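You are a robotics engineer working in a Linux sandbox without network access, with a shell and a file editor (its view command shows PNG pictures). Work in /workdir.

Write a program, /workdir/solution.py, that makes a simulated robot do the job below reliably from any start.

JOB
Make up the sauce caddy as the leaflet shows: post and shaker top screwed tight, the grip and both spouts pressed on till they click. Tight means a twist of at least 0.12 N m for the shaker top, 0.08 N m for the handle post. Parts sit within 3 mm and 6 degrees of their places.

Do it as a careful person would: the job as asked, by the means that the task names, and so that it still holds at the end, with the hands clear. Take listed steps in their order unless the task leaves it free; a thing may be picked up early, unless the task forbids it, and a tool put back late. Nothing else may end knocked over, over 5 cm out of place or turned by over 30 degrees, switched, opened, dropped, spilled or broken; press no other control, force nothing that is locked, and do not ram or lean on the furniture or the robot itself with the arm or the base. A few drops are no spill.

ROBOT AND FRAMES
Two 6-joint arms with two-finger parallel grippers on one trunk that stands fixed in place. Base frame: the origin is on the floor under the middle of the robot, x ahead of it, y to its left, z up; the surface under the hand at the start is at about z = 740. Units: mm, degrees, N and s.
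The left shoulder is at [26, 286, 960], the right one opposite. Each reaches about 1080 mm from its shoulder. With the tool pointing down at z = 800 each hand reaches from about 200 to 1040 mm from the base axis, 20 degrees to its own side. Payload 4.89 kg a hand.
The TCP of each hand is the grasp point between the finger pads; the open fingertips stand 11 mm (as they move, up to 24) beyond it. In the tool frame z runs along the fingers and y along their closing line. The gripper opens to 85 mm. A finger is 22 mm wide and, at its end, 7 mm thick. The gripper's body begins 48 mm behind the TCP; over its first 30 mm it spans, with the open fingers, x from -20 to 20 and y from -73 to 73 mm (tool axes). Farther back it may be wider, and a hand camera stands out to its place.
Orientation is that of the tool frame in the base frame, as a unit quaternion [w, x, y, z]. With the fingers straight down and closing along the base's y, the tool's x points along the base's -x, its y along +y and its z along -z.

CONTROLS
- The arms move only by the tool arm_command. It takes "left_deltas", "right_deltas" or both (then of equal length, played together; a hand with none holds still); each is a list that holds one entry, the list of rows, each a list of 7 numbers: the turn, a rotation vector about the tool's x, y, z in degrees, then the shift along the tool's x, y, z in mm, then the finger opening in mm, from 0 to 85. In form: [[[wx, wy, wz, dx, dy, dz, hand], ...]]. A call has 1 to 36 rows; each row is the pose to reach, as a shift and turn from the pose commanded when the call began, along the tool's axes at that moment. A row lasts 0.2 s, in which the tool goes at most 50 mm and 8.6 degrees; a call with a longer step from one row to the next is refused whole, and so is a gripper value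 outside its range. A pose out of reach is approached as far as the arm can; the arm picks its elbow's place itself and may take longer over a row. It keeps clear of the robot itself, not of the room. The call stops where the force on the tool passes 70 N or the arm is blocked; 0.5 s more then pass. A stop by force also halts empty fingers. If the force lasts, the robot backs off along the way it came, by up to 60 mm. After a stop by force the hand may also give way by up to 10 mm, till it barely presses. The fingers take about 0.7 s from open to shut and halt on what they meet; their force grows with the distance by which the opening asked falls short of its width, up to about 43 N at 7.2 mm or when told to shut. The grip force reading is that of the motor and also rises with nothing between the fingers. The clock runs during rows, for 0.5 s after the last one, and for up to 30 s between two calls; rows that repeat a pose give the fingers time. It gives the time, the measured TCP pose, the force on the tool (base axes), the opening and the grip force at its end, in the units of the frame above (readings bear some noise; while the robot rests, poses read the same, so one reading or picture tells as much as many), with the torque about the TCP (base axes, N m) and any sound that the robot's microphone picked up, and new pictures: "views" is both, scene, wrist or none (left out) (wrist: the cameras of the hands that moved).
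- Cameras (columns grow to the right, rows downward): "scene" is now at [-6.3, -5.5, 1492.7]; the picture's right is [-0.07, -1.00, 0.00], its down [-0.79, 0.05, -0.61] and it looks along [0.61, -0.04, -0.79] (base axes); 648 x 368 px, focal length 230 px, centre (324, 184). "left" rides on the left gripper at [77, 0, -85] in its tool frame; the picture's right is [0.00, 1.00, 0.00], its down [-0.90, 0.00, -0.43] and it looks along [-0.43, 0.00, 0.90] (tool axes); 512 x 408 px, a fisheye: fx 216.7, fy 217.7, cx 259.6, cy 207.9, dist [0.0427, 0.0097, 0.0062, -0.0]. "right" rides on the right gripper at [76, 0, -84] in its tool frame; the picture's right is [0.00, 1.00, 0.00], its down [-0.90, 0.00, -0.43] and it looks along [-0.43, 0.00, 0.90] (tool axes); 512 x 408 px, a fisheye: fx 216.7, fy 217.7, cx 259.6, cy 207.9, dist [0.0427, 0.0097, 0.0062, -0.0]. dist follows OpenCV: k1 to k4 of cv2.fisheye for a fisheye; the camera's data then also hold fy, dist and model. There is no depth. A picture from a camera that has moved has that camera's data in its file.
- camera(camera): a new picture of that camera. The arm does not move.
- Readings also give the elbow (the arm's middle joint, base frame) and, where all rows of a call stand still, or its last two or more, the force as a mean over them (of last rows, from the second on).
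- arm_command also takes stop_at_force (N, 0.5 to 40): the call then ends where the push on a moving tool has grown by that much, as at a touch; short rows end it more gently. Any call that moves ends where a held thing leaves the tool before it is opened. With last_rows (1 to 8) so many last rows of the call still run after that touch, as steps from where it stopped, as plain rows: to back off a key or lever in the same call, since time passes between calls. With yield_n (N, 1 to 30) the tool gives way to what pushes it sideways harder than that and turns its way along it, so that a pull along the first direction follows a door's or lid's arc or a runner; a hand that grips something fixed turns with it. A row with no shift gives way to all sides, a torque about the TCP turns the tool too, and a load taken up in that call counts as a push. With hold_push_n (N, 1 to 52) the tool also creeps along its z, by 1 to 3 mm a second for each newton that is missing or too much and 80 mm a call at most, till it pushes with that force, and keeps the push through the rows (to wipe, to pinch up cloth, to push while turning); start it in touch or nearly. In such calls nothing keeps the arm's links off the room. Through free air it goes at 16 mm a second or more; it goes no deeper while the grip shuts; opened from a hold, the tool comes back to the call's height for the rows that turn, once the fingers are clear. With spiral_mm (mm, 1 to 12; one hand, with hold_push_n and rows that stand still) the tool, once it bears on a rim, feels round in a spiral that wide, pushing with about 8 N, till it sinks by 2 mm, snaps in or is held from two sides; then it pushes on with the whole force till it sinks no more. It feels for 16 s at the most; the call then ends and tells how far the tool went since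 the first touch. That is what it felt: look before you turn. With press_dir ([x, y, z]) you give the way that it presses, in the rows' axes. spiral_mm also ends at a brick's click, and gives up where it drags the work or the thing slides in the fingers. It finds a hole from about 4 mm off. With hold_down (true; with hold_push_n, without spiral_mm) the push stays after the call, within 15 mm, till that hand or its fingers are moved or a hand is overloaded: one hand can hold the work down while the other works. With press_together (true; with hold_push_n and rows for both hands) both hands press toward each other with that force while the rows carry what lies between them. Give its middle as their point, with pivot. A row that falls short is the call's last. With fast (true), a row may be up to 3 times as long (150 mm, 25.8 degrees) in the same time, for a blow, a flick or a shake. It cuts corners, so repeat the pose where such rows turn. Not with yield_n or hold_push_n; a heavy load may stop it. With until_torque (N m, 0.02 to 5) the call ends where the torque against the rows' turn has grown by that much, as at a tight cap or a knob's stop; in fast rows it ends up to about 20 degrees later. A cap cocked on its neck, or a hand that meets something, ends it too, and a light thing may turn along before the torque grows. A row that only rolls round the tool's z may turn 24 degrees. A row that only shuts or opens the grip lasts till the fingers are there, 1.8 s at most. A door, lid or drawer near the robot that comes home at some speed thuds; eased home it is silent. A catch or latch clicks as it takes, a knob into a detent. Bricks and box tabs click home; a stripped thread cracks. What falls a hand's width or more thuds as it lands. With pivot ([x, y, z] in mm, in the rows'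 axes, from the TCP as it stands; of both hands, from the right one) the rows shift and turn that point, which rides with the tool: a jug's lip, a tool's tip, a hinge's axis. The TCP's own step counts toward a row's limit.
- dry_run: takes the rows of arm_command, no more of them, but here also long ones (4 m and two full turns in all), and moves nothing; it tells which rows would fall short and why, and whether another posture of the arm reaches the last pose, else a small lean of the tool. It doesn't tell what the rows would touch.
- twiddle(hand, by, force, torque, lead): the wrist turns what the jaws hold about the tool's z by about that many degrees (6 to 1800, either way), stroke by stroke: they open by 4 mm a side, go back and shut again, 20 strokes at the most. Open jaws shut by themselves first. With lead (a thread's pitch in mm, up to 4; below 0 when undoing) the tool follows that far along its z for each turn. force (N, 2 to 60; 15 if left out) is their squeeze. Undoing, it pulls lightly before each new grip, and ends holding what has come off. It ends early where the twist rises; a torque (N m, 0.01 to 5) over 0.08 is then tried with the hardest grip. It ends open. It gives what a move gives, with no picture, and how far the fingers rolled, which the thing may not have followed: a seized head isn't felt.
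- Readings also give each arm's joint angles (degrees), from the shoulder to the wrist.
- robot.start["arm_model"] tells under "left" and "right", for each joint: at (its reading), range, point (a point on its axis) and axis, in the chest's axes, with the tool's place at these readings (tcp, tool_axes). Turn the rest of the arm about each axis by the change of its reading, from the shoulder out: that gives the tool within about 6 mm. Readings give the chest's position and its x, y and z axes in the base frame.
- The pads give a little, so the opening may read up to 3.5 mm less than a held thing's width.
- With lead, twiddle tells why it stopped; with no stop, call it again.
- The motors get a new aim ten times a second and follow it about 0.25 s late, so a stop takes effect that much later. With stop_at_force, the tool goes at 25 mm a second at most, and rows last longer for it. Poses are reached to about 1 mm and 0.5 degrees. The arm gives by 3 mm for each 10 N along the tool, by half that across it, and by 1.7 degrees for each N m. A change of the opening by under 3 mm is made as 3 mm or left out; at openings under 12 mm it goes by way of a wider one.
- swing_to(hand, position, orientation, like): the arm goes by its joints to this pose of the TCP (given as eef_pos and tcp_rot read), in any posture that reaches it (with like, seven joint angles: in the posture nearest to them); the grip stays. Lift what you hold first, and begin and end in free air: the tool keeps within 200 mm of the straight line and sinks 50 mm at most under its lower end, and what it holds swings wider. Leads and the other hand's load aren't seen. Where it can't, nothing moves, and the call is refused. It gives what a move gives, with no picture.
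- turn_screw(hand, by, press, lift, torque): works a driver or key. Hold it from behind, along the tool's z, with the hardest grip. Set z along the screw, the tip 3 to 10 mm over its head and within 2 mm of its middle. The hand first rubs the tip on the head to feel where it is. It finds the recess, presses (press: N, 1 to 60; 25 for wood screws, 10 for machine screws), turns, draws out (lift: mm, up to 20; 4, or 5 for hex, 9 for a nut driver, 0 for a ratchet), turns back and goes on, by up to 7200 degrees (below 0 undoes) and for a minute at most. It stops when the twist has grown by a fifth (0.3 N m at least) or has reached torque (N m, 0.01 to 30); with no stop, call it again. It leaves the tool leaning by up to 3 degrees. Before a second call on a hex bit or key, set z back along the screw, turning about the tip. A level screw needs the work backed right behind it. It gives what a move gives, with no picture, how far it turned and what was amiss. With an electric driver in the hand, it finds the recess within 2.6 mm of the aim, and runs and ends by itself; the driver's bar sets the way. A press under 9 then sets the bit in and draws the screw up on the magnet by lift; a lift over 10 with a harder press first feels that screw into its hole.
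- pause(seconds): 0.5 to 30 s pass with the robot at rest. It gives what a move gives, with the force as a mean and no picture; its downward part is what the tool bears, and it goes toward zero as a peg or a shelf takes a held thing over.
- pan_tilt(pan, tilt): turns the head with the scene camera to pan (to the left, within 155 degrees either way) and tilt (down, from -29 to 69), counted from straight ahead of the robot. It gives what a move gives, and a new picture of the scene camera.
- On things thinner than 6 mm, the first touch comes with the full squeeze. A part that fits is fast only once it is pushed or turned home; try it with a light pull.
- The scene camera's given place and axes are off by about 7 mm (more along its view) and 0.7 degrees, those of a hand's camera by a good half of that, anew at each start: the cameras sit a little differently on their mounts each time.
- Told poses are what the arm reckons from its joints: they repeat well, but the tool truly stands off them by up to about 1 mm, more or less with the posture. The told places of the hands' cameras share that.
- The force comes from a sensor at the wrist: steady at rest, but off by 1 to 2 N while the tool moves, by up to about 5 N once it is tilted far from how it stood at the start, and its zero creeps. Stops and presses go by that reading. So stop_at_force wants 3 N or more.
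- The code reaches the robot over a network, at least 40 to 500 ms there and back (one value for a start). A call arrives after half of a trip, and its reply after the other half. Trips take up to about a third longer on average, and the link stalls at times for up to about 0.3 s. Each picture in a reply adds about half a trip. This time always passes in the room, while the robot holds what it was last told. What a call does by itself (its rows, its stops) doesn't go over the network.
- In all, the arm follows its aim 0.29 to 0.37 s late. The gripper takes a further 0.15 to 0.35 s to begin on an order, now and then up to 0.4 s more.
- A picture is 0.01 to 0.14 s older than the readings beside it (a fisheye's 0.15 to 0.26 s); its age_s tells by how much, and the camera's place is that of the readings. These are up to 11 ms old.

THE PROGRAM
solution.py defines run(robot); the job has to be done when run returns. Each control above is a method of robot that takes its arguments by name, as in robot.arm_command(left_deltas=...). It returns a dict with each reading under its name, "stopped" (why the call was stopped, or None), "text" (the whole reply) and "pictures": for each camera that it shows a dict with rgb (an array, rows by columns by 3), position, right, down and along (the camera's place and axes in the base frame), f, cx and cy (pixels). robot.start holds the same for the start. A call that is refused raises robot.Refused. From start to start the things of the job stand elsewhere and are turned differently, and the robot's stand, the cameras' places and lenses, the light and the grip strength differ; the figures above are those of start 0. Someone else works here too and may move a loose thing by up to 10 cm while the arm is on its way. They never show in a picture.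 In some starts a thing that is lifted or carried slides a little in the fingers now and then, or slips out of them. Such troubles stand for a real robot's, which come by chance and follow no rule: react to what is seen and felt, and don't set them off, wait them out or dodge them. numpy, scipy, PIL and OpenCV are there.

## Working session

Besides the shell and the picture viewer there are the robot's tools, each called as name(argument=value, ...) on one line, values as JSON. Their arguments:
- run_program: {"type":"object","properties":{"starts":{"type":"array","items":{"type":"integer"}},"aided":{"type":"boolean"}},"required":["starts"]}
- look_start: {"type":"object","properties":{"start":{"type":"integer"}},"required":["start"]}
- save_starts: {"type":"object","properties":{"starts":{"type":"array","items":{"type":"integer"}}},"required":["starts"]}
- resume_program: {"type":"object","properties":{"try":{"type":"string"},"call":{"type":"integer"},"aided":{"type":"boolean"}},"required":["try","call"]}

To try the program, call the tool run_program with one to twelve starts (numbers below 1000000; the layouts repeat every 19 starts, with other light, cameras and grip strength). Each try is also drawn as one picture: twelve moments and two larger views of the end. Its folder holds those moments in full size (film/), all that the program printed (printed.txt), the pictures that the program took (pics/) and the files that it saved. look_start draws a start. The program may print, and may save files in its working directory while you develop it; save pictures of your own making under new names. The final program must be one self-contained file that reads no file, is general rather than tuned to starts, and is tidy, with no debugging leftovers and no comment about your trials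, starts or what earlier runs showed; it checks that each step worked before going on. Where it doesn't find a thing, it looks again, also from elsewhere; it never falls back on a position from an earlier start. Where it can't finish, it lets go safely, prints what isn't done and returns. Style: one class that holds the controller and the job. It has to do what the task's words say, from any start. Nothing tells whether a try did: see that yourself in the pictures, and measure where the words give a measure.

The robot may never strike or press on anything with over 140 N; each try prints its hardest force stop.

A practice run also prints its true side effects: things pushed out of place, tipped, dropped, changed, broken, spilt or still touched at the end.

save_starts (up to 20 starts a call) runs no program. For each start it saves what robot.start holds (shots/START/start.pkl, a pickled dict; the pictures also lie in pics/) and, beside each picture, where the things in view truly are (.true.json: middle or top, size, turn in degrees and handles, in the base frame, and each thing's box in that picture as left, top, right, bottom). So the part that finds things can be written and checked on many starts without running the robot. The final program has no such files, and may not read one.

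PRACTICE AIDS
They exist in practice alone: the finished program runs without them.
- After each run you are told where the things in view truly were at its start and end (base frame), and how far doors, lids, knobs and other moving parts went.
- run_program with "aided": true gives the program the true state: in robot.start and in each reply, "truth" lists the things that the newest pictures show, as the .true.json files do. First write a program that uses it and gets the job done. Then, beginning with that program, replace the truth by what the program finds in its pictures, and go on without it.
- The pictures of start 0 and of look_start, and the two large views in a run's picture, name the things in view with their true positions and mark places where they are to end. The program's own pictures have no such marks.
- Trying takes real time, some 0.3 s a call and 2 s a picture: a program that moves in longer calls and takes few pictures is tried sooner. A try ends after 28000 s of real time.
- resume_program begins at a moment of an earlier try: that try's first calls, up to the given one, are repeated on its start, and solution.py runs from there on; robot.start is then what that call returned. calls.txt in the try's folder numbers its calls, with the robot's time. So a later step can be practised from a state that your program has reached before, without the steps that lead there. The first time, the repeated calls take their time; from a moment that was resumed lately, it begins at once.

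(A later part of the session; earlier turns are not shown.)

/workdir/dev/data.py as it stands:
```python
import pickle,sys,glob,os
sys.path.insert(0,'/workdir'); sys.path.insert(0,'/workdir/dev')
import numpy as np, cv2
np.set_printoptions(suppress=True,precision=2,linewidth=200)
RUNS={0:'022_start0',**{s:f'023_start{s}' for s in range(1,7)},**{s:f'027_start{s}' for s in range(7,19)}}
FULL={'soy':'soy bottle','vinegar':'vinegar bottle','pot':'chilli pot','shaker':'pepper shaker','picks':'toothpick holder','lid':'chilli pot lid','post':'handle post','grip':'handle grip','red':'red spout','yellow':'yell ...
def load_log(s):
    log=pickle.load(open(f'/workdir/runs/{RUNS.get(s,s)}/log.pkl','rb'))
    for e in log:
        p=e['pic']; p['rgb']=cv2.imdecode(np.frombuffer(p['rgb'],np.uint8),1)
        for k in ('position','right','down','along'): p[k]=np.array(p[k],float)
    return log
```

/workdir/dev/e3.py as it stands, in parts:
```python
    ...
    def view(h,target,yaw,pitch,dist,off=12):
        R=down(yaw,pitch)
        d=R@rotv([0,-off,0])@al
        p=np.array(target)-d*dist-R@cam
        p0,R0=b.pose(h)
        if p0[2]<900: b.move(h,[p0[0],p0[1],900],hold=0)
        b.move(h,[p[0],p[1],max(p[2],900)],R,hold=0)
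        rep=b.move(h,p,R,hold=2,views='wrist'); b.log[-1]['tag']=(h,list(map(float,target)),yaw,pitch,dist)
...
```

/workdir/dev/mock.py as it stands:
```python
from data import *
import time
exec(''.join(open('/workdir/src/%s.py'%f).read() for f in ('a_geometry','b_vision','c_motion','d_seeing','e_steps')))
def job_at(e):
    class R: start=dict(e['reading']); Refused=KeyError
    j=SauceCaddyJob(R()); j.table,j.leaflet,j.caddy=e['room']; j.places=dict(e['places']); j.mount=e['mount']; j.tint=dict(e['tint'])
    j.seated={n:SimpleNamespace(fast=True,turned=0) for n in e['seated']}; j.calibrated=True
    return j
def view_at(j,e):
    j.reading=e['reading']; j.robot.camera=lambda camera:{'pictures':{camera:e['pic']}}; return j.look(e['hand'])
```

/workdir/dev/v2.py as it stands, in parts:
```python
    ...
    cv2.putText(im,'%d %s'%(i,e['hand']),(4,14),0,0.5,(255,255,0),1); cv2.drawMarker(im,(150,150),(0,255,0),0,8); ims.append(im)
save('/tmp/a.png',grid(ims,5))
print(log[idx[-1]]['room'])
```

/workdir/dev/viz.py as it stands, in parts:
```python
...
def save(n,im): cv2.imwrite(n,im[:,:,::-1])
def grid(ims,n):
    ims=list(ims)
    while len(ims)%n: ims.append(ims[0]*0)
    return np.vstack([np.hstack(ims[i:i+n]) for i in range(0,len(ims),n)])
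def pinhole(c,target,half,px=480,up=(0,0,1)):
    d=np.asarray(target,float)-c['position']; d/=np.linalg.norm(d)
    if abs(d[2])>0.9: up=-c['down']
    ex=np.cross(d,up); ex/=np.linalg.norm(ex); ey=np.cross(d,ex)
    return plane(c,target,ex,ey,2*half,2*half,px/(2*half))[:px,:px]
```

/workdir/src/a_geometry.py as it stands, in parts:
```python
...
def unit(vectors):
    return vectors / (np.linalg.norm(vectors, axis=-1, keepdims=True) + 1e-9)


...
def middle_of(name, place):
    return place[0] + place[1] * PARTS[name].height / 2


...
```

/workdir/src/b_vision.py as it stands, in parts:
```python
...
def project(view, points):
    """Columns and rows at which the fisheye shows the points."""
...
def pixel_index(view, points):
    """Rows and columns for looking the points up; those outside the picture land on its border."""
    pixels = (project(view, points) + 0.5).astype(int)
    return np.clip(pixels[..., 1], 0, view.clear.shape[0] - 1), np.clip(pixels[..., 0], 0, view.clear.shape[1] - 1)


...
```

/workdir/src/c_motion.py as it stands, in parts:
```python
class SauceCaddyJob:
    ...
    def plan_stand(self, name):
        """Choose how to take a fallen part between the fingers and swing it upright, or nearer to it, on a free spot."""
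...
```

run_program(starts=[23,24,25,26,29,34], aided=true)

```text
start 23: the program ran to its end; ended at 1294 s after 791 calls; force stops 0; side effects: none; picture: runs/033_start23/film.png
truly, at the start (base frame, mm): wooden caddy middle [603.0, 58.0, 761.0], turned -87.0 degrees; soy bottle middle [487.0, -166.0, 794.0], turned -164.0 degrees; vinegar bottle middle [809.0, -318.0, 799.0], turned 45.0 degrees; chilli pot middle [565.0, 341.0, 766.0], turned 111.0 degrees; pepper shaker middle [454.0, 152.0, 776.0], turned -84.0 degrees; toothpick holder middle [553.0, 207.0, 776.0], turned 162.0 degrees; chilli pot lid middle [487.0, -264.0, 754.0], turned 162.0 degrees; handle post middle [589.0, -149.0, 751.0], turned 113.0 degrees; handle grip middle [589.0, -284.0, 753.0], turned -112.0 degrees; red spout middle [644.0, -285.0, 756.0], turned 177.0 degrees; yellow spout middle [634.0, 287.0, 756.0], turned -120.0 degrees; shaker top middle [453.0, 249.0, 749.0], turned -159.0 degrees; clay lid middle [645.0, -413.0, 754.0], turned -90.0 degrees; light switch rocker middle [886.0, 200.0, 1243.0], turned to 7.0 degrees (shut -7.0, open 7.0); tea strainer middle [645.0, -500.0, 765.0], turned -90.0 degrees; door lever middle [926.0, 561.0, 1021.0], turned to -0.0 degrees (shut 0.0, open 40.0)
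truly, at the end (base frame, mm): wooden caddy middle [605.0, 59.0, 761.0], turned -88.0 degrees; soy bottle middle [633.0, 128.0, 804.0], turned 61.0 degrees; vinegar bottle middle [638.0, -8.0, 809.0], turned -91.0 degrees; chilli pot middle [571.0, 127.0, 776.0], turned -8.0 degrees; pepper shaker middle [575.0, 59.0, 786.0], turned 142.0 degrees; toothpick holder middle [578.0, -9.0, 786.0], turned 101.0 degrees; chilli pot lid middle [487.0, -264.0, 754.0], turned 162.0 degrees; handle post middle [635.0, 60.0, 843.0], turned -30.0 degrees; handle grip middle [635.0, 60.0, 918.0], turned -163.0 degrees; red spout middle [633.0, 128.0, 865.0], turned -7.0 degrees; yellow spout middle [638.0, -8.0, 875.0], turned 107.0 degrees; shaker top middle [575.0, 59.0, 828.0], turned 170.0 degrees; tea tray middle [460.0, -555.0, 747.0], turned 0.0 degrees; tea strainer middle [645.0, -500.0, 765.0], turned -90.0 degrees; clay cup middle [645.0, -586.0, 765.0], turned -90.0 degrees; clay lid middle [645.0, -413.0, 754.0], turned -90.0 degrees
truly, parts that move: light switch rocker turns from -7 (shut) to 7 (open) degrees: 7 at the start, 7 to 7 on the way, 7 at the end; door lever turns from 0 (shut) to 40 (open) degrees: -0 at the start, -0 to -0 on the way, -0 at the end
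DROP red from [ 576.5 -173.2   54.5] call 258
Setback: dropped.
  in aim red 260 right [ 576.6 -172.9  821.6   53.2   -0.2] []
  true red [565.0, -159.0, 756.0] 0 | seen [ 565.5 -159.5  756.5] 0
DROP pot from [573.8 125.4  86.1] call 397
Setback: dropped.
  in aim pot 399 left [574.1 125.6 879.3 -29.8  -0.2] ['snap']
  true pot [572.0, 126.0, 776.0] 0 | seen [573.3 126.5 776. ] 0
DROP top from [576.4  58.8 107.8] call 530
Setback: dropped.
  in aim top 532 left [571.4  58.9 875.    0.1  11.9] []
  true top [575.0, 59.0, 828.0] 0 | seen [575.4  58.2 824.6] 180
Setback: the shaker top is not where it was.
  in stand top 583 right [565.7  58.2 891.8  -0.   41.6] []
  true top [575.0, 59.0, 828.0] 0 | seen [575.4  58.2 824.6] 180
Setback: the shaker top is not where it was.
  in stand top 634 right [566.4  58.  893.    0.1  41.9] []
  true top [575.0, 59.0, 828.0] 0 | seen [574.6  58.2 824.6] 180
Setback: the shaker top is not where it was.
  in stand top 685 right [566.3  57.4 892.6   0.2  42.1] []
  true top [575.0, 59.0, 828.0] 0 | seen [575.4  58.2 824.6] 180
Setback: the shaker top is not where it was.
  in stand top 736 right [565.8  58.1 892.2   0.3  41.9] []
  true top [575.0, 59.0, 828.0] 0 | seen [575.4  58.2 824.6] 180
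Setback: the shaker top is not where it was.
  in stand top 787 right [565.9  57.7 892.4   0.1  41.8] []
Not done: shaker top, chilli pot lid.
cpu 72 pecks {'red': 3}

start 24: the program ran to its end; ended at 1185 s after 761 calls; force stops 0; side effects: none; picture: runs/033_start24/film.png
truly, at the start (base frame, mm): wooden caddy middle [730.0, -44.0, 761.0], turned -109.0 degrees; soy bottle middle [708.0, -379.0, 794.0], turned -60.0 degrees; vinegar bottle middle [613.0, -387.0, 799.0], turned 167.0 degrees; chilli pot middle [759.0, 230.0, 766.0], turned 49.0 degrees; pepper shaker middle [681.0, 196.0, 776.0], turned -53.0 degrees; toothpick holder middle [726.0, -283.0, 776.0], turned -66.0 degrees; chilli pot lid middle [647.0, -299.0, 754.0], turned 87.0 degrees; handle post middle [575.0, -207.0, 751.0], turned 179.0 degrees; handle grip middle [584.0, 73.0, 753.0], turned -35.0 degrees; red spout middle [816.0, -310.0, 756.0], turned 82.0 degrees; yellow spout middle [587.0, -122.0, 756.0], turned 115.0 degrees; shaker top middle [766.0, 138.0, 749.0], turned 16.0 degrees; caddy leaflet middle [922.0, 14.0, 883.0], turned -89.0 degrees; clay lid middle [745.0, -513.0, 754.0], turned -90.0 degrees; tea strainer middle [745.0, -600.0, 765.0], turned -90.0 degrees
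truly, at the end (base frame, mm): wooden caddy middle [731.0, -45.0, 761.0], turned -109.0 degrees; soy bottle middle [781.0, 9.0, 804.0], turned -125.0 degrees; vinegar bottle middle [737.0, -119.0, 809.0], turned 95.0 degrees; chilli pot middle [725.0, 30.0, 776.0], turned -41.0 degrees; pepper shaker middle [703.0, -35.0, 786.0], turned 138.0 degrees; toothpick holder middle [680.0, -100.0, 786.0], turned -140.0 degrees; chilli pot lid middle [725.0, 29.0, 809.0], turned -18.0 degrees; handle post middle [759.0, -54.0, 843.0], turned -49.0 degrees; handle grip middle [759.0, -54.0, 918.0], turned -125.0 degrees; red spout middle [781.0, 9.0, 865.0], turned 20.0 degrees; yellow spout middle [737.0, -119.0, 875.0], turned -38.0 degrees; shaker top middle [703.0, -35.0, 823.0], turned 114.0 degrees; tea tray middle [560.0, -655.0, 747.0], turned 0.0 degrees; clay lid middle [745.0, -513.0, 754.0], turned -90.0 degrees; tea strainer middle [745.0, -600.0, 765.0], turned -90.0 degrees
truly, parts that move: light switch rocker turns from -7 (shut) to 7 (open) degrees: 7 at the start, 7 to 7 on the way, 7 at the end; door lever turns from 0 (shut) to 40 (open) degrees: -0 at the start, -0 to -0 on the way, -0 at the end
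DROP soy from [ 708.5 -377.8   82.4] call 216
Setback: dropped.
  in aim soy 218 right [ 708.5 -378.1  946.    89.7    0.1] ['snap']
  true soy [712.0, -379.0, 794.0] 0 | seen [ 712.  -380.2  794. ] 0
DROP vinegar from [ 597.6 -329.1   44.6] call 300
Setback: dropped.
  in aim vinegar 302 right [ 597.2 -329.7  918.6   76.9    0. ] []
  true vinegar [598.0, -329.0, 799.0] 0 | seen [ 597.2 -329.2  799. ] 0
DROP yellow from [ 737.3 -118.5  152.9] call 418
Setback: dropped.
  in aim yellow 420 right [ 737.3 -119.   919.6   30.     0.4] ['snap']
  true yellow [737.0, -119.0, 876.0] 0 | seen [ 738.2 -119.9  876.5] 0
DROP top from [667.7 137.2  22.9] call 586
Setback: dropped.
  in aim top 588 left [667.8 142.1 789.3 -90.2  12.3] []
  true top [670.0, 141.0, 749.0] 0 | seen [670. 141. 749.] 0
The caddy is made up.
cpu 56 pecks {'grip': 5, 'yellow': 3}

start 25: the program ran to its end; ended at 802 s after 541 calls; force stops 0; side effects: none; picture: runs/033_start25/film.png
truly, at the start (base frame, mm): wooden caddy middle [623.0, -4.0, 761.0], turned 90.0 degrees; soy bottle middle [827.0, -206.0, 794.0], turned -82.0 degrees; vinegar bottle middle [513.0, -201.0, 799.0], turned -89.0 degrees; chilli pot middle [458.0, 312.0, 766.0], turned -73.0 degrees; pepper shaker middle [581.0, 215.0, 776.0], turned 26.0 degrees; toothpick holder middle [572.0, 140.0, 776.0], turned -58.0 degrees; chilli pot lid middle [587.0, -303.0, 754.0], turned -50.0 degrees; handle post middle [690.0, -204.0, 751.0], turned -22.0 degrees; handle grip middle [706.0, -307.0, 753.0], turned -83.0 degrees; red spout middle [472.0, -64.0, 756.0], turned 43.0 degrees; yellow spout middle [500.0, 77.0, 756.0], turned 162.0 degrees; shaker top middle [529.0, 296.0, 749.0], turned 85.0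 degrees; light switch rocker middle [886.0, 200.0, 1243.0], turned to 7.0 degrees (shut -7.0, open 7.0); caddy leaflet middle [820.0, 100.0, 883.0], turned -90.0 degrees; clay lid middle [645.0, -413.0, 754.0], turned -90.0 degrees; door lever middle [926.0, 561.0, 1021.0], turned to -0.0 degrees (shut 0.0, open 40.0)
truly, at the end (base frame, mm): wooden caddy middle [623.0, -4.0, 761.0], turned 90.0 degrees; soy bottle middle [592.0, -72.0, 804.0], turned -37.0 degrees; vinegar bottle middle [593.0, 66.0, 809.0], turned -134.0 degrees; chilli pot middle [458.0, 312.0, 766.0], turned -73.0 degrees; pepper shaker middle [581.0, 215.0, 776.0], turned 26.0 degrees; toothpick holder middle [572.0, 140.0, 776.0], turned -58.0 degrees; chilli pot lid middle [587.0, -303.0, 754.0], turned -50.0 degrees; handle post middle [593.0, -3.0, 843.0], turned 92.0 degrees; handle grip middle [593.0, -3.0, 918.0], turned 8.0 degrees; red spout middle [589.0, -30.0, 787.0], turned 8.0 degrees; yellow spout middle [500.0, 77.0, 756.0], turned 162.0 degrees; shaker top middle [529.0, 296.0, 749.0], turned 85.0 degrees; tea tray middle [460.0, -555.0, 747.0], turned 0.0 degrees; tea strainer middle [645.0, -500.0, 765.0], turned -90.0 degrees; clay cup middle [645.0, -586.0, 765.0], turned -90.0 degrees; clay lid middle [645.0, -413.0, 754.0], turned -90.0 degrees
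truly, parts that move: light switch rocker turns from -7 (shut) to 7 (open) degrees: 7 at the start, 7 to 7 on the way, 7 at the end; door lever turns from 0 (shut) to 40 (open) degrees: -0 at the start, -0 to -0 on the way, -0 at the end
DROP post from [606.4  11.7  70.9] call 86
Setback: dropped.
  in aim post 88 left [606.3  11.7 946.1  44.7   0.4] []
  true post [607.0, 13.0, 843.0] 0 | seen [606.8  12.2 843. ] 0
DROP red from [592.3 -69.6 143.7] call 315
Setback: dropped.
  in aim red 317 left [591.9 -69.6 910.7  45.2   0.2] []
  true red [589.0, -30.0, 787.0] 79 | seen [590.2 -37.2 786.5] 0
Setback: no room to take hold of the red spout.
  in fetch red 361 right [ 564.9 -213.7  964.7  -20.    -0.1] []
  true red [589.0, -30.0, 787.0] 79 | seen [590.2 -38.  786.5] 0
Setback: no room to take hold of the red spout.
  in fetch red 405 right [ 565.4 -211.6  964.9   -0.2    0.2] []
  true red [589.0, -30.0, 787.0] 79 | seen [590.2 -35.8 786.5] 0
Setback: no room to take hold of the red spout.
  in fetch red 449 right [ 565.6 -211.3  965.3   20.     0. ] []
  true red [589.0, -30.0, 787.0] 79 | seen [588.8 -37.2 786.5] 0
Setback: no room to take hold of the red spout.
  in fetch red 493 right [ 564.7 -213.4  964.8  -20.2    0.1] []
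  true red [589.0, -30.0, 787.0] 79 | seen [589.5 -36.5 786.5] 0
Setback: no room to take hold of the red spout.
  in fetch red 537 right [ 565.9 -212.   965.3    0.     0. ] []
Not done: red spout, yellow spout, chilli pot, pepper shaker, toothpick holder, shaker top, chilli pot lid.
cpu 49 pecks {}

start 26: the program ran to its end; ended at 2176 s after 1169 calls; force stops 0; side effects: none; picture: runs/033_start26/film.png
truly, at the start (base frame, mm): wooden caddy middle [436.0, -67.0, 761.0], turned -175.0 degrees; soy bottle middle [594.0, -106.0, 794.0], turned -130.0 degrees; vinegar bottle middle [576.0, -188.0, 799.0], turned 141.0 degrees; chilli pot middle [367.0, 91.0, 766.0], turned -116.0 degrees; pepper shaker middle [470.0, 53.0, 776.0], turned -147.0 degrees; toothpick holder middle [559.0, 173.0, 776.0], turned 58.0 degrees; chilli pot lid middle [380.0, -424.0, 754.0], turned -93.0 degrees; handle post middle [426.0, -318.0, 751.0], turned 177.0 degrees; handle grip middle [367.0, -214.0, 753.0], turned 0.0 degrees; red spout middle [501.0, -229.0, 756.0], turned -167.0 degrees; yellow spout middle [441.0, 176.0, 756.0], turned -117.0 degrees; shaker top middle [588.0, 8.0, 749.0], turned -30.0 degrees; caddy leaflet middle [716.0, -55.0, 883.0], turned -90.0 degrees; clay lid middle [545.0, -563.0, 754.0], turned -90.0 degrees; tea strainer middle [545.0, -650.0, 765.0], turned -90.0 degrees; clay cup middle [545.0, -736.0, 765.0], turned -90.0 degrees
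truly, at the end (base frame, mm): wooden caddy middle [437.0, -68.0, 761.0], turned -174.0 degrees; soy bottle middle [508.0, -90.0, 804.0], turned 118.0 degrees; vinegar bottle middle [374.0, -103.0, 809.0], turned 50.0 degrees; chilli pot middle [503.0, -31.0, 776.0], turned 34.0 degrees; pepper shaker middle [434.0, -37.0, 786.0], turned 23.0 degrees; toothpick holder middle [367.0, -43.0, 786.0], turned -76.0 degrees; chilli pot lid middle [502.0, -32.0, 809.0], turned -73.0 degrees; handle post middle [440.0, -98.0, 843.0], turned -155.0 degrees; handle grip middle [440.0, -98.0, 918.0], turned -92.0 degrees; red spout middle [508.0, -90.0, 865.0], turned 101.0 degrees; yellow spout middle [374.0, -103.0, 875.0], turned 155.0 degrees; shaker top middle [434.0, -37.0, 823.0], turned 141.0 degrees; clay lid middle [545.0, -563.0, 754.0], turned -90.0 degrees; tea strainer middle [545.0, -650.0, 765.0], turned -90.0 degrees; tea tray middle [360.0, -705.0, 747.0], turned 0.0 degrees; clay cup middle [545.0, -736.0, 765.0], turned -90.0 degrees
truly, parts that move: door lever turns from 0 (shut) to 40 (open) degrees: -0 at the start, -0 to -0 on the way, -0 at the end
DROP post from [387.1 -72.8  51.7] call 86
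Setback: dropped.
  in aim post 88 left [387.  -72.8 926.3  89.8  -0.1] []
  true post [389.0, -73.0, 843.0] 0 | seen [389.8 -72.2 843. ] 0
DROP soy from [ 580.9 -102.4   62.5] call 271
Setback: dropped.
  in aim soy 273 left [ 580.4 -101.7  925.4   75.2   -0.2] ['snap']
  true soy [580.0, -103.0, 794.0] 0 | seen [ 580.2 -102.2  794. ] 0
DROP shaker from [468.8  36.9  82.4] call 504
Setback: dropped.
  in aim shaker 506 left [465.3  33.5 886.6  51.   12. ] []
  true shaker [469.0, 37.0, 776.0] 0 | seen [469.2  38.  776.5] 0
DROP top from [572.6   9.   81.4] call 613
Setback: dropped.
  in aim top 615 left [572.5  13.7 848.9 -90.1  11.8] []
  true top [576.0, 9.0, 749.0] 180 | seen [575.8   9.5 749. ] 180
  true top [447.0, 44.0, 749.0] 180 | seen [447.5  44.  749. ] 180
  true top [435.0, 39.0, 749.0] 180 | seen [434.8  38.8 749. ] 180
  true top [420.0, 35.0, 749.0] 180 | seen [420.5  35.  749. ] 180
Setback: the shaker top does not stay upright.
  in survey 841 right [ 465.7 -361.7  964.7   19.7    0.1] []
  true top [420.0, 35.0, 749.0] 180 | seen [420.5  35.  749. ] 180
  true top [394.0, 36.0, 749.0] 180 | seen [395.   35.8 749. ] 180
  true top [392.0, 67.0, 758.0] 90 | seen [392.8  68.  757.5] 90
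The caddy is made up.
cpu 99 pecks {'red': 5, 'yellow': 6, 'top': 7}

start 29: the program ran to its end; ended at 1534 s after 938 calls; force stops 0; side effects: none; picture: runs/033_start29/film.png
truly, at the start (base frame, mm): wooden caddy middle [436.0, -39.0, 761.0], turned 98.0 degrees; soy bottle middle [402.0, -253.0, 794.0], turned 100.0 degrees; vinegar bottle middle [603.0, -253.0, 799.0], turned -49.0 degrees; chilli pot middle [378.0, 220.0, 766.0], turned 169.0 degrees; pepper shaker middle [565.0, 78.0, 776.0], turned -64.0 degrees; toothpick holder middle [573.0, 147.0, 776.0], turned -30.0 degrees; chilli pot lid middle [718.0, -341.0, 754.0], turned 131.0 degrees; handle post middle [504.0, -246.0, 751.0], turned -103.0 degrees; handle grip middle [333.0, -202.0, 753.0], turned 71.0 degrees; red spout middle [360.0, -409.0, 756.0], turned 172.0 degrees; yellow spout middle [480.0, 178.0, 756.0], turned -82.0 degrees; shaker top middle [479.0, 245.0, 749.0], turned 87.0 degrees; caddy leaflet middle [692.0, 18.0, 883.0], turned -90.0 degrees; light switch rocker middle [785.0, 100.0, 1243.0], turned to 7.0 degrees (shut -7.0, open 7.0); clay lid middle [545.0, -513.0, 754.0], turned -90.0 degrees; tea strainer middle [545.0, -600.0, 765.0], turned -90.0 degrees
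truly, at the end (base frame, mm): wooden caddy middle [436.0, -39.0, 761.0], turned 98.0 degrees; soy bottle middle [416.0, -109.0, 804.0], turned -166.0 degrees; vinegar bottle middle [397.0, 24.0, 809.0], turned 176.0 degrees; chilli pot middle [476.0, -102.0, 776.0], turned -129.0 degrees; pepper shaker middle [464.0, -34.0, 786.0], turned -34.0 degrees; toothpick holder middle [456.0, 33.0, 786.0], turned 108.0 degrees; chilli pot lid middle [718.0, -341.0, 754.0], turned 131.0 degrees; handle post middle [406.0, -43.0, 843.0], turned -137.0 degrees; handle grip middle [406.0, -43.0, 918.0], turned 78.0 degrees; red spout middle [416.0, -109.0, 865.0], turned 3.0 degrees; yellow spout middle [397.0, 24.0, 875.0], turned 145.0 degrees; shaker top middle [474.0, 1.0, 779.0], turned -17.0 degrees; tea strainer middle [545.0, -600.0, 765.0], turned -90.0 degrees; clay lid middle [545.0, -513.0, 754.0], turned -90.0 degrees; tea tray middle [360.0, -655.0, 747.0], turned 0.0 degrees; clay cup middle [545.0, -686.0, 765.0], turned -90.0 degrees
truly, parts that move: light switch rocker turns from -7 (shut) to 7 (open) degrees: 7 at the start, 7 to 7 on the way, 7 at the end; door lever turns from 0 (shut) to 40 (open) degrees: -0 at the start, -0 to -0 on the way, -0 at the end
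DROP grip from [406.2 -42.7 201.1] call 172
Setback: dropped.
  in aim grip 174 left [406.1 -42.5 973.3   0.1   0.2] []
  true grip [406.0, -43.0, 919.0] 0 | seen [405.6 -42.5 920. ] 0
DROP soy from [ 410.4 -168.9   49.5] call 281
Setback: dropped.
  in aim soy 283 right [ 409.3 -168.3  913.6   10.7    0.3] ['snap']
  true soy [451.0, -271.0, 763.0] 90 | seen [ 451.2 -270.   763. ] 90
DROP red from [ 384.  -277.8   96.4] call 403
Setback: dropped.
  in aim red 405 right [ 388.8 -276.6  864.9   14.8  -11.9] []
  true red [366.0, -246.0, 756.0] 0 | seen [ 366.5 -246.8  756.5] 0
Setback: the chilli pot is not where it was.
  in fetch pot 526 left [382.4 218.9 861.9 -15.2 -12. ] ['snap']
DROP top from [467.7   3.2 122.6] call 658
Setback: dropped.
  in aim top 660 left [ 469.1    8.4  889.8 -103.7   12.4] []
  true top [474.0, 1.0, 779.0] 0 | seen [473.8   0.8 779. ] 180
Setback: the fingers met something over the shaker top.
  in stand top 715 left [474.7  10.1 812.7 -90.2  34.9] []
  true top [474.0, 1.0, 779.0] 0 | seen [473.8   1.5 779. ] 180
Setback: the shaker top is not where it was.
  in stand top 770 right [477.7   9.2 850.6 -90.4  35.2] []
  true top [474.0, 1.0, 779.0] 0 | seen [473.8   0.  779. ] 180
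Setback: the fingers met something over the shaker top.
  in stand top 824 left [474.6  14.7 818.6  90.  -44.8] []
  true top [474.0, 1.0, 779.0] 0 | seen [473.8   1.5 779. ] 180
Setback: the shaker top is not where it was.
  in stand top 879 right [474.1   9.  851.  -89.8  35.2] []
  true top [474.0, 1.0, 779.0] 0 | seen [473.8   0.8 779. ] 180
Setback: the shaker top is not where it was.
  in stand top 934 right [475.8   9.5 852.  -90.2  35.2] []
Not done: shaker top, chilli pot lid.
cpu 120 pecks {'grip': 4, 'yellow': 5}

start 34: the program ran to its end; ended at 714 s after 442 calls; force stops 0; side effects: none; picture: runs/033_start34/film.png
truly, at the start (base frame, mm): wooden caddy middle [687.0, -67.0, 761.0], turned -2.0 degrees; soy bottle middle [773.0, -281.0, 794.0], turned 154.0 degrees; vinegar bottle middle [688.0, -327.0, 799.0], turned -4.0 degrees; chilli pot middle [770.0, 67.0, 766.0], turned -139.0 degrees; pepper shaker middle [782.0, 212.0, 776.0], turned -85.0 degrees; toothpick holder middle [659.0, 118.0, 776.0], turned -42.0 degrees; chilli pot lid middle [779.0, -187.0, 754.0], turned 45.0 degrees; handle post middle [603.0, -196.0, 751.0], turned 171.0 degrees; handle grip middle [628.0, 50.0, 753.0], turned -86.0 degrees; red spout middle [540.0, -117.0, 756.0], turned -135.0 degrees; yellow spout middle [547.0, 46.0, 756.0], turned -22.0 degrees; shaker top middle [699.0, 188.0, 749.0], turned 155.0 degrees; caddy leaflet middle [916.0, -5.0, 883.0], turned -90.0 degrees; clay lid middle [745.0, -513.0, 754.0], turned -90.0 degrees; light switch rocker middle [986.0, 100.0, 1243.0], turned to 7.0 degrees (shut -7.0, open 7.0); tea tray middle [560.0, -655.0, 747.0], turned 0.0 degrees
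truly, at the end (base frame, mm): wooden caddy middle [689.0, -65.0, 761.0], turned -3.0 degrees; soy bottle middle [685.0, -232.0, 763.0], turned -6.0 degrees; vinegar bottle middle [688.0, -327.0, 799.0], turned -4.0 degrees; chilli pot middle [770.0, 67.0, 766.0], turned -139.0 degrees; pepper shaker middle [782.0, 212.0, 776.0], turned -85.0 degrees; toothpick holder middle [659.0, 118.0, 776.0], turned -42.0 degrees; chilli pot lid middle [779.0, -187.0, 754.0], turned 45.0 degrees; handle post middle [691.0, -35.0, 843.0], turned -33.0 degrees; handle grip middle [691.0, -35.0, 918.0], turned 164.0 degrees; red spout middle [540.0, -117.0, 756.0], turned -135.0 degrees; yellow spout middle [547.0, 46.0, 756.0], turned -22.0 degrees; shaker top middle [699.0, 188.0, 749.0], turned 155.0 degrees; tea tray middle [560.0, -655.0, 747.0], turned 0.0 degrees; tea strainer middle [745.0, -600.0, 765.0], turned -90.0 degrees; clay lid middle [745.0, -513.0, 754.0], turned -90.0 degrees
truly, parts that move: light switch rocker turns from -7 (shut) to 7 (open) degrees: 7 at the start, 7 to 7 on the way, 7 at the end; door lever turns from 0 (shut) to 40 (open) degrees: -0 at the start, -0 to -0 on the way, -0 at the end
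DROP soy from [ 682.4 -131.6   61.1] call 210
Setback: dropped.
  in aim soy 212 right [ 682.8 -130.4  925.2   36.1   -0.1] ['snap']
  true soy [685.0, -232.0, 763.0] 90 | seen [ 685. -231.  763.] 90
Setback: no room to stand up the soy bottle.
  in stand soy 259 right [ 665.5 -311.3  966.7   20.1   -0.3] ['snap']
  true soy [685.0, -232.0, 763.0] 90 | seen [ 685.  -231.8  763. ] 90
Setback: no room to stand up the soy bottle.
  in stand soy 303 right [ 665.  -312.7  965.6  -20.1    0.1] ['snap']
  true soy [685.0, -232.0, 763.0] 90 | seen [ 685. -231.  763.] 90
Setback: no room to stand up the soy bottle.
  in stand soy 347 right [ 664.9 -312.5  965.9    0.3    0. ] ['snap']
  true soy [685.0, -232.0, 763.0] 90 | seen [ 684.2 -231.   763. ] 90
Setback: no room to stand up the soy bottle.
  in stand soy 394 right [ 664.8 -310.8  964.4   19.9    0.2] ['snap']
  true soy [685.0, -232.0, 763.0] 90 | seen [ 685.  -231.8  763. ] 90
Setback: no room to stand up the soy bottle.
  in stand soy 438 right [ 665.2 -312.1  965.1  -20.1    0.2] ['snap']
Not done: soy bottle, vinegar bottle, red spout, yellow spout, chilli pot, pepper shaker, toothpick holder, shaker top, chilli pot lid.
cpu 54 pecks {'post': 3}
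```

```bash
cd /workdir/dev; cat > t2.py <<'E'
from data import *
from viz import pinhole, grid, save, proj
ims=[]
for run,after in (('033_start23',535),('033_start29',662),('033_start26',617),('033_start24',590)):
    log=load_log(run); row=[]
    es=[e for e in log if e['call']>after][:14]
    es.sort(key=lambda e:np.linalg.norm(e['pic']['position']-e['truth']['shaker top']['centre'])+1000*(unit:=0)+1000*(np.dot(e['pic']['along'],(d:=np.array(e['truth']['shaker top']['centre'])-e['pic']['position']))/np.linalg.norm(d)<0.7))
    for e in es[:6]:
        c=dict(e['pic']); c['model']='fisheye'; t=e['truth']['shaker top']
        im=pinhole(c,t['centre'],35,250).copy()
        cv2.putText(im,'%s t%d d%d'%(e['tag'],t['tilt'],np.linalg.norm(c['position']-t['centre'])),(4,14),0,0.5,(255,255,0),1); ims.append(im)
save('/tmp/a.png',grid(ims,6))
E
python3 t2.py
```

```text
(no output)
```

View /tmp/a.png

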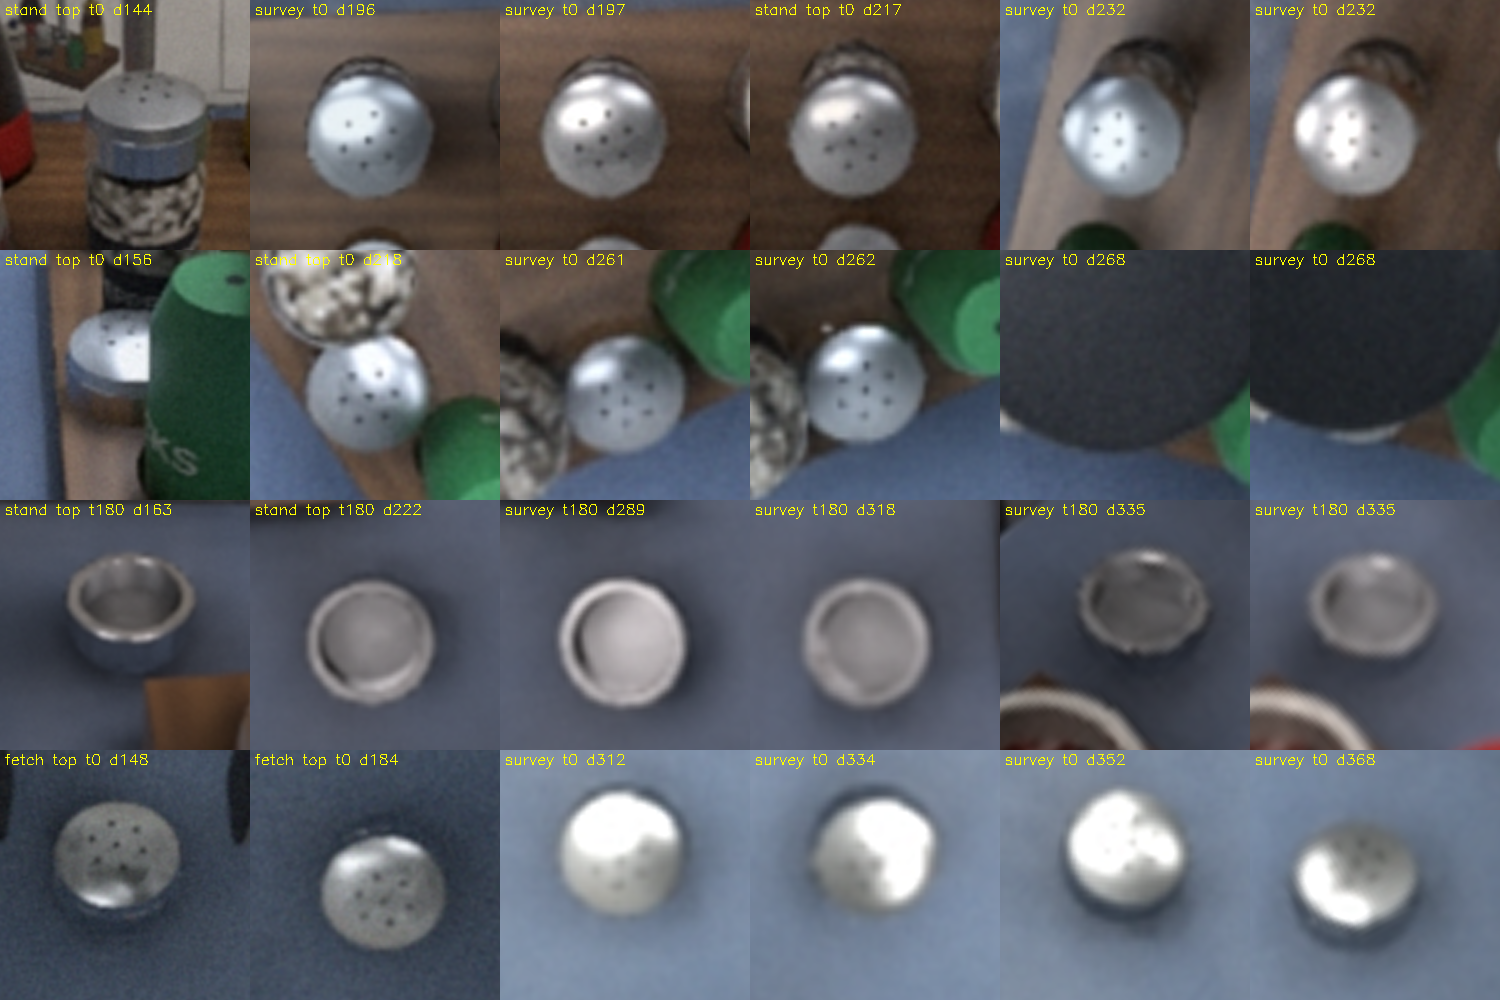

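```bash
cd /workdir/dev; cat > t3.py <<'E'
from mock import *
def holes(view,point):
    ticks=np.arange(-10,10.1,0.5)
    patch=map_coordinates(view.tones[2],project(view,point+grid(ticks,ticks,0)).T[::-1],order=1).reshape(len(ticks),-1)
    # dips against ring
    ring=[np.roll(patch,(a,b),(0,1)) for a,b in ((4,0),(-4,0),(0,4),(0,-4),(3,3),(-3,3),(3,-3),(-3,-3))]
    d=np.min([ (ring[i]+ring[j])/2 for i,j in ((0,1),(2,3),(4,7),(5,6))],0)-patch
    d=d[4:-4,4:-4]
    bh=cv2.morphologyEx(patch,cv2.MORPH_BLACKHAT,np.ones((9,9),np.uint8))[2:-2,2:-2]
    return np.percentile(d,97),np.percentile(bh,95)
for run in sorted(os.path.basename(p) for p in glob.glob('/workdir/runs/03[23]*')):
    log=load_log(run); out=[]
    for e in log[16:]:
        t=e['truth'].get('shaker top')
        if not t or (e['held'] and e['held'][0]=='top') or 5<t['tilt']<175: continue
        c=np.array(t['centre']); d=c-e['pic']['position']
        if np.linalg.norm(d)>245 or unit(d)[2]>-0.85 or unit(d)@e['pic']['along']<0.8: continue
        if 'top' not in e['places'] or np.linalg.norm(middle_of('top',e['places']['top'])-c)>6: continue
        j=job_at(e); v=view_at(j,e)
        if not v.clear[pixel_index(v,c)]: continue
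        p=middle_of('top',e['places']['top'])+Z*8
        out.append('%s%d:%.3f/%.3f'%('INV' if t['tilt']>90 else '',np.linalg.norm(d),*holes(v,p)))
    print(run,' '.join(sorted(out,key=lambda s:not s.startswith('INV'))[:9]))
E
python3 t3.py
```

```text
032_start10 210:0.151/0.156 214:0.137/0.175 214:0.092/0.103 234:0.090/0.085 213:0.169/0.161 213:0.133/0.105 234:0.130/0.129 229:0.167/0.141 223:0.162/0.150
032_start14 224:0.061/0.079 202:0.158/0.143 238:0.110/0.093 236:0.073/0.057 200:0.089/0.095 238:0.055/0.049 235:0.040/0.042
032_start15 206:0.109/0.097 166:0.172/0.121 185:0.143/0.142 149:0.237/0.195 185:0.142/0.130 149:0.230/0.205 233:0.089/0.080 238:0.074/0.063 201:0.113/0.097
032_start16 236:0.117/0.094 199:0.159/0.139 226:0.079/0.096 202:0.129/0.115 238:0.080/0.071 237:0.050/0.044 202:0.133/0.129 237:0.089/0.111 237:0.070/0.078
032_start17 184:0.209/0.177 148:0.351/0.261 230:0.102/0.096 235:0.119/0.110 240:0.086/0.083 201:0.128/0.119 219:0.103/0.148 240:0.111/0.119 202:0.187/0.181
032_start18 199:0.150/0.134 160:0.232/0.185 227:0.096/0.130 224:0.104/0.104 201:0.118/0.092 238:0.088/0.071 236:0.051/0.062 201:0.141/0.131 237:0.082/0.123
032_start19 206:0.099/0.064 166:0.168/0.099 226:0.104/0.103 203:0.074/0.074 240:0.057/0.070 234:0.045/0.071 203:0.148/0.137 240:0.082/0.111 234:0.089/0.082
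032_start20 184:0.182/0.178 149:0.258/0.229 227:0.140/0.144 202:0.143/0.123 237:0.100/0.082 238:0.052/0.083 201:0.230/0.206 236:0.158/0.152 238:0.122/0.098
032_start21 218:0.100/0.097 184:0.162/0.151 149:0.257/0.205 225:0.104/0.104 202:0.119/0.077 237:0.083/0.064 237:0.054/0.054 202:0.178/0.157 237:0.120/0.127
032_start22 233:0.103/0.101 185:0.190/0.162 150:0.247/0.217 227:0.079/0.090 202:0.129/0.103 236:0.097/0.075 237:0.053/0.061 202:0.125/0.112 237:0.082/0.080
032_start7 168:0.119/0.123 225:0.064/0.093 240:0.065/0.058 219:0.078/0.093 232:0.078/0.083 238:0.096/0.094 218:0.091/0.150 232:0.093/0.114
032_start8 184:0.155/0.131 148:0.249/0.197 224:0.093/0.106 239:0.099/0.083 217:0.104/0.109 202:0.118/0.137 238:0.060/0.068 217:0.071/0.095 201:0.076/0.110
033_start23 227:0.103/0.118 188:0.168/0.132 217:0.094/0.107 198:0.098/0.090 235:0.071/0.067 230:0.060/0.068 197:0.129/0.123 235:0.069/0.093 230:0.078/0.077
033_start24 184:0.109/0.122 148:0.185/0.193 225:0.061/0.070 234:0.071/0.055 243:0.055/0.038 202:0.072/0.051 233:0.071/0.086 243:0.053/0.097 202:0.109/0.122
033_start25 
033_start26 INV222:0.004/0.040 INV220:0.009/0.029 INV187:0.001/0.003 INV220:0.004/0.031 INV187:0.001/0.002 INV221:0.004/0.035 INV188:0.001/0.002 INV220:0.004/0.032 INV187:0.001/0.003
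033_start29 209:0.124/0.124 218:0.122/0.107 220:0.109/0.103 218:0.117/0.110 188:0.065/0.102 220:0.103/0.101 219:0.113/0.122
033_start34 
```

```bash
cd /workdir/dev; cat > t4.py <<'E'
from mock import *
log=load_log('033_start34'); e=log[-1]; j=job_at(e)
print({n:(p[0],p[1]) for n,p in j.places.items() if n in('soy','vinegar','lid','red')})
def tryplan(j,n):
    t=time.time()
    try: p=j.plan_stand(n); print(p.merit,p.hand,p.pick,p.put,time.time()-t)
    except RuntimeError as x: print(x,time.time()-t)
tryplan(j,'soy')
for o in list(j.places):
    if o in('soy',) or o in j.seated: continue
    if np.linalg.norm(j.places[o][0]-j.places['soy'][0])>200: continue
    p=j.places.pop(o); print(o,end=' '); tryplan(j,'soy'); j.places[o]=p
E
python3 t4.py; cat > t5.py <<'E'
from data import *
from viz import pinhole, grid, save, proj
ims=[]
for run,name,half in (('033_start25','red',70),('033_start34','soy',170)):
    log=load_log(run); es=log[-12:]
    es.sort(key=lambda e:np.linalg.norm(e['pic']['position']-e['truth'][FULL[name]]['centre']))
    for e in es[:5]:
        c=dict(e['pic']); c['model']='fisheye'; t=e['truth'][FULL[name]]
        ims.append(pinhole(c,t['centre'],half,300).copy())
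save('/tmp/a.png',grid(ims,5))
E
python3 t5.py
```

```text
{'vinegar': (array([ 687.25, -327.  ,  740.  ]), array([0., 0., 1.])), 'lid': (array([ 778.75, -186.75,  740.  ]), array([0., 0., 1.])), 'red': (array([ 538., -117.,  740.]), array([0., 0., 1.])), 'soy': (array([ 689.89, -177.3 ,  763.  ]), array([-0.1 , -0.99,  0.  ]))}
no room to stand up the soy bottle 2.497117519378662
vinegar 32.760000000000005 right [ 684.62 -227.47  772.39   84.     42.  ] [ 699.19 -208.04  790.45  -40.    -48.  ] 0.49825477600097656
lid no room to stand up the soy bottle 2.1628246307373047
red no room to stand up the soy bottle 2.2734460830688477
```

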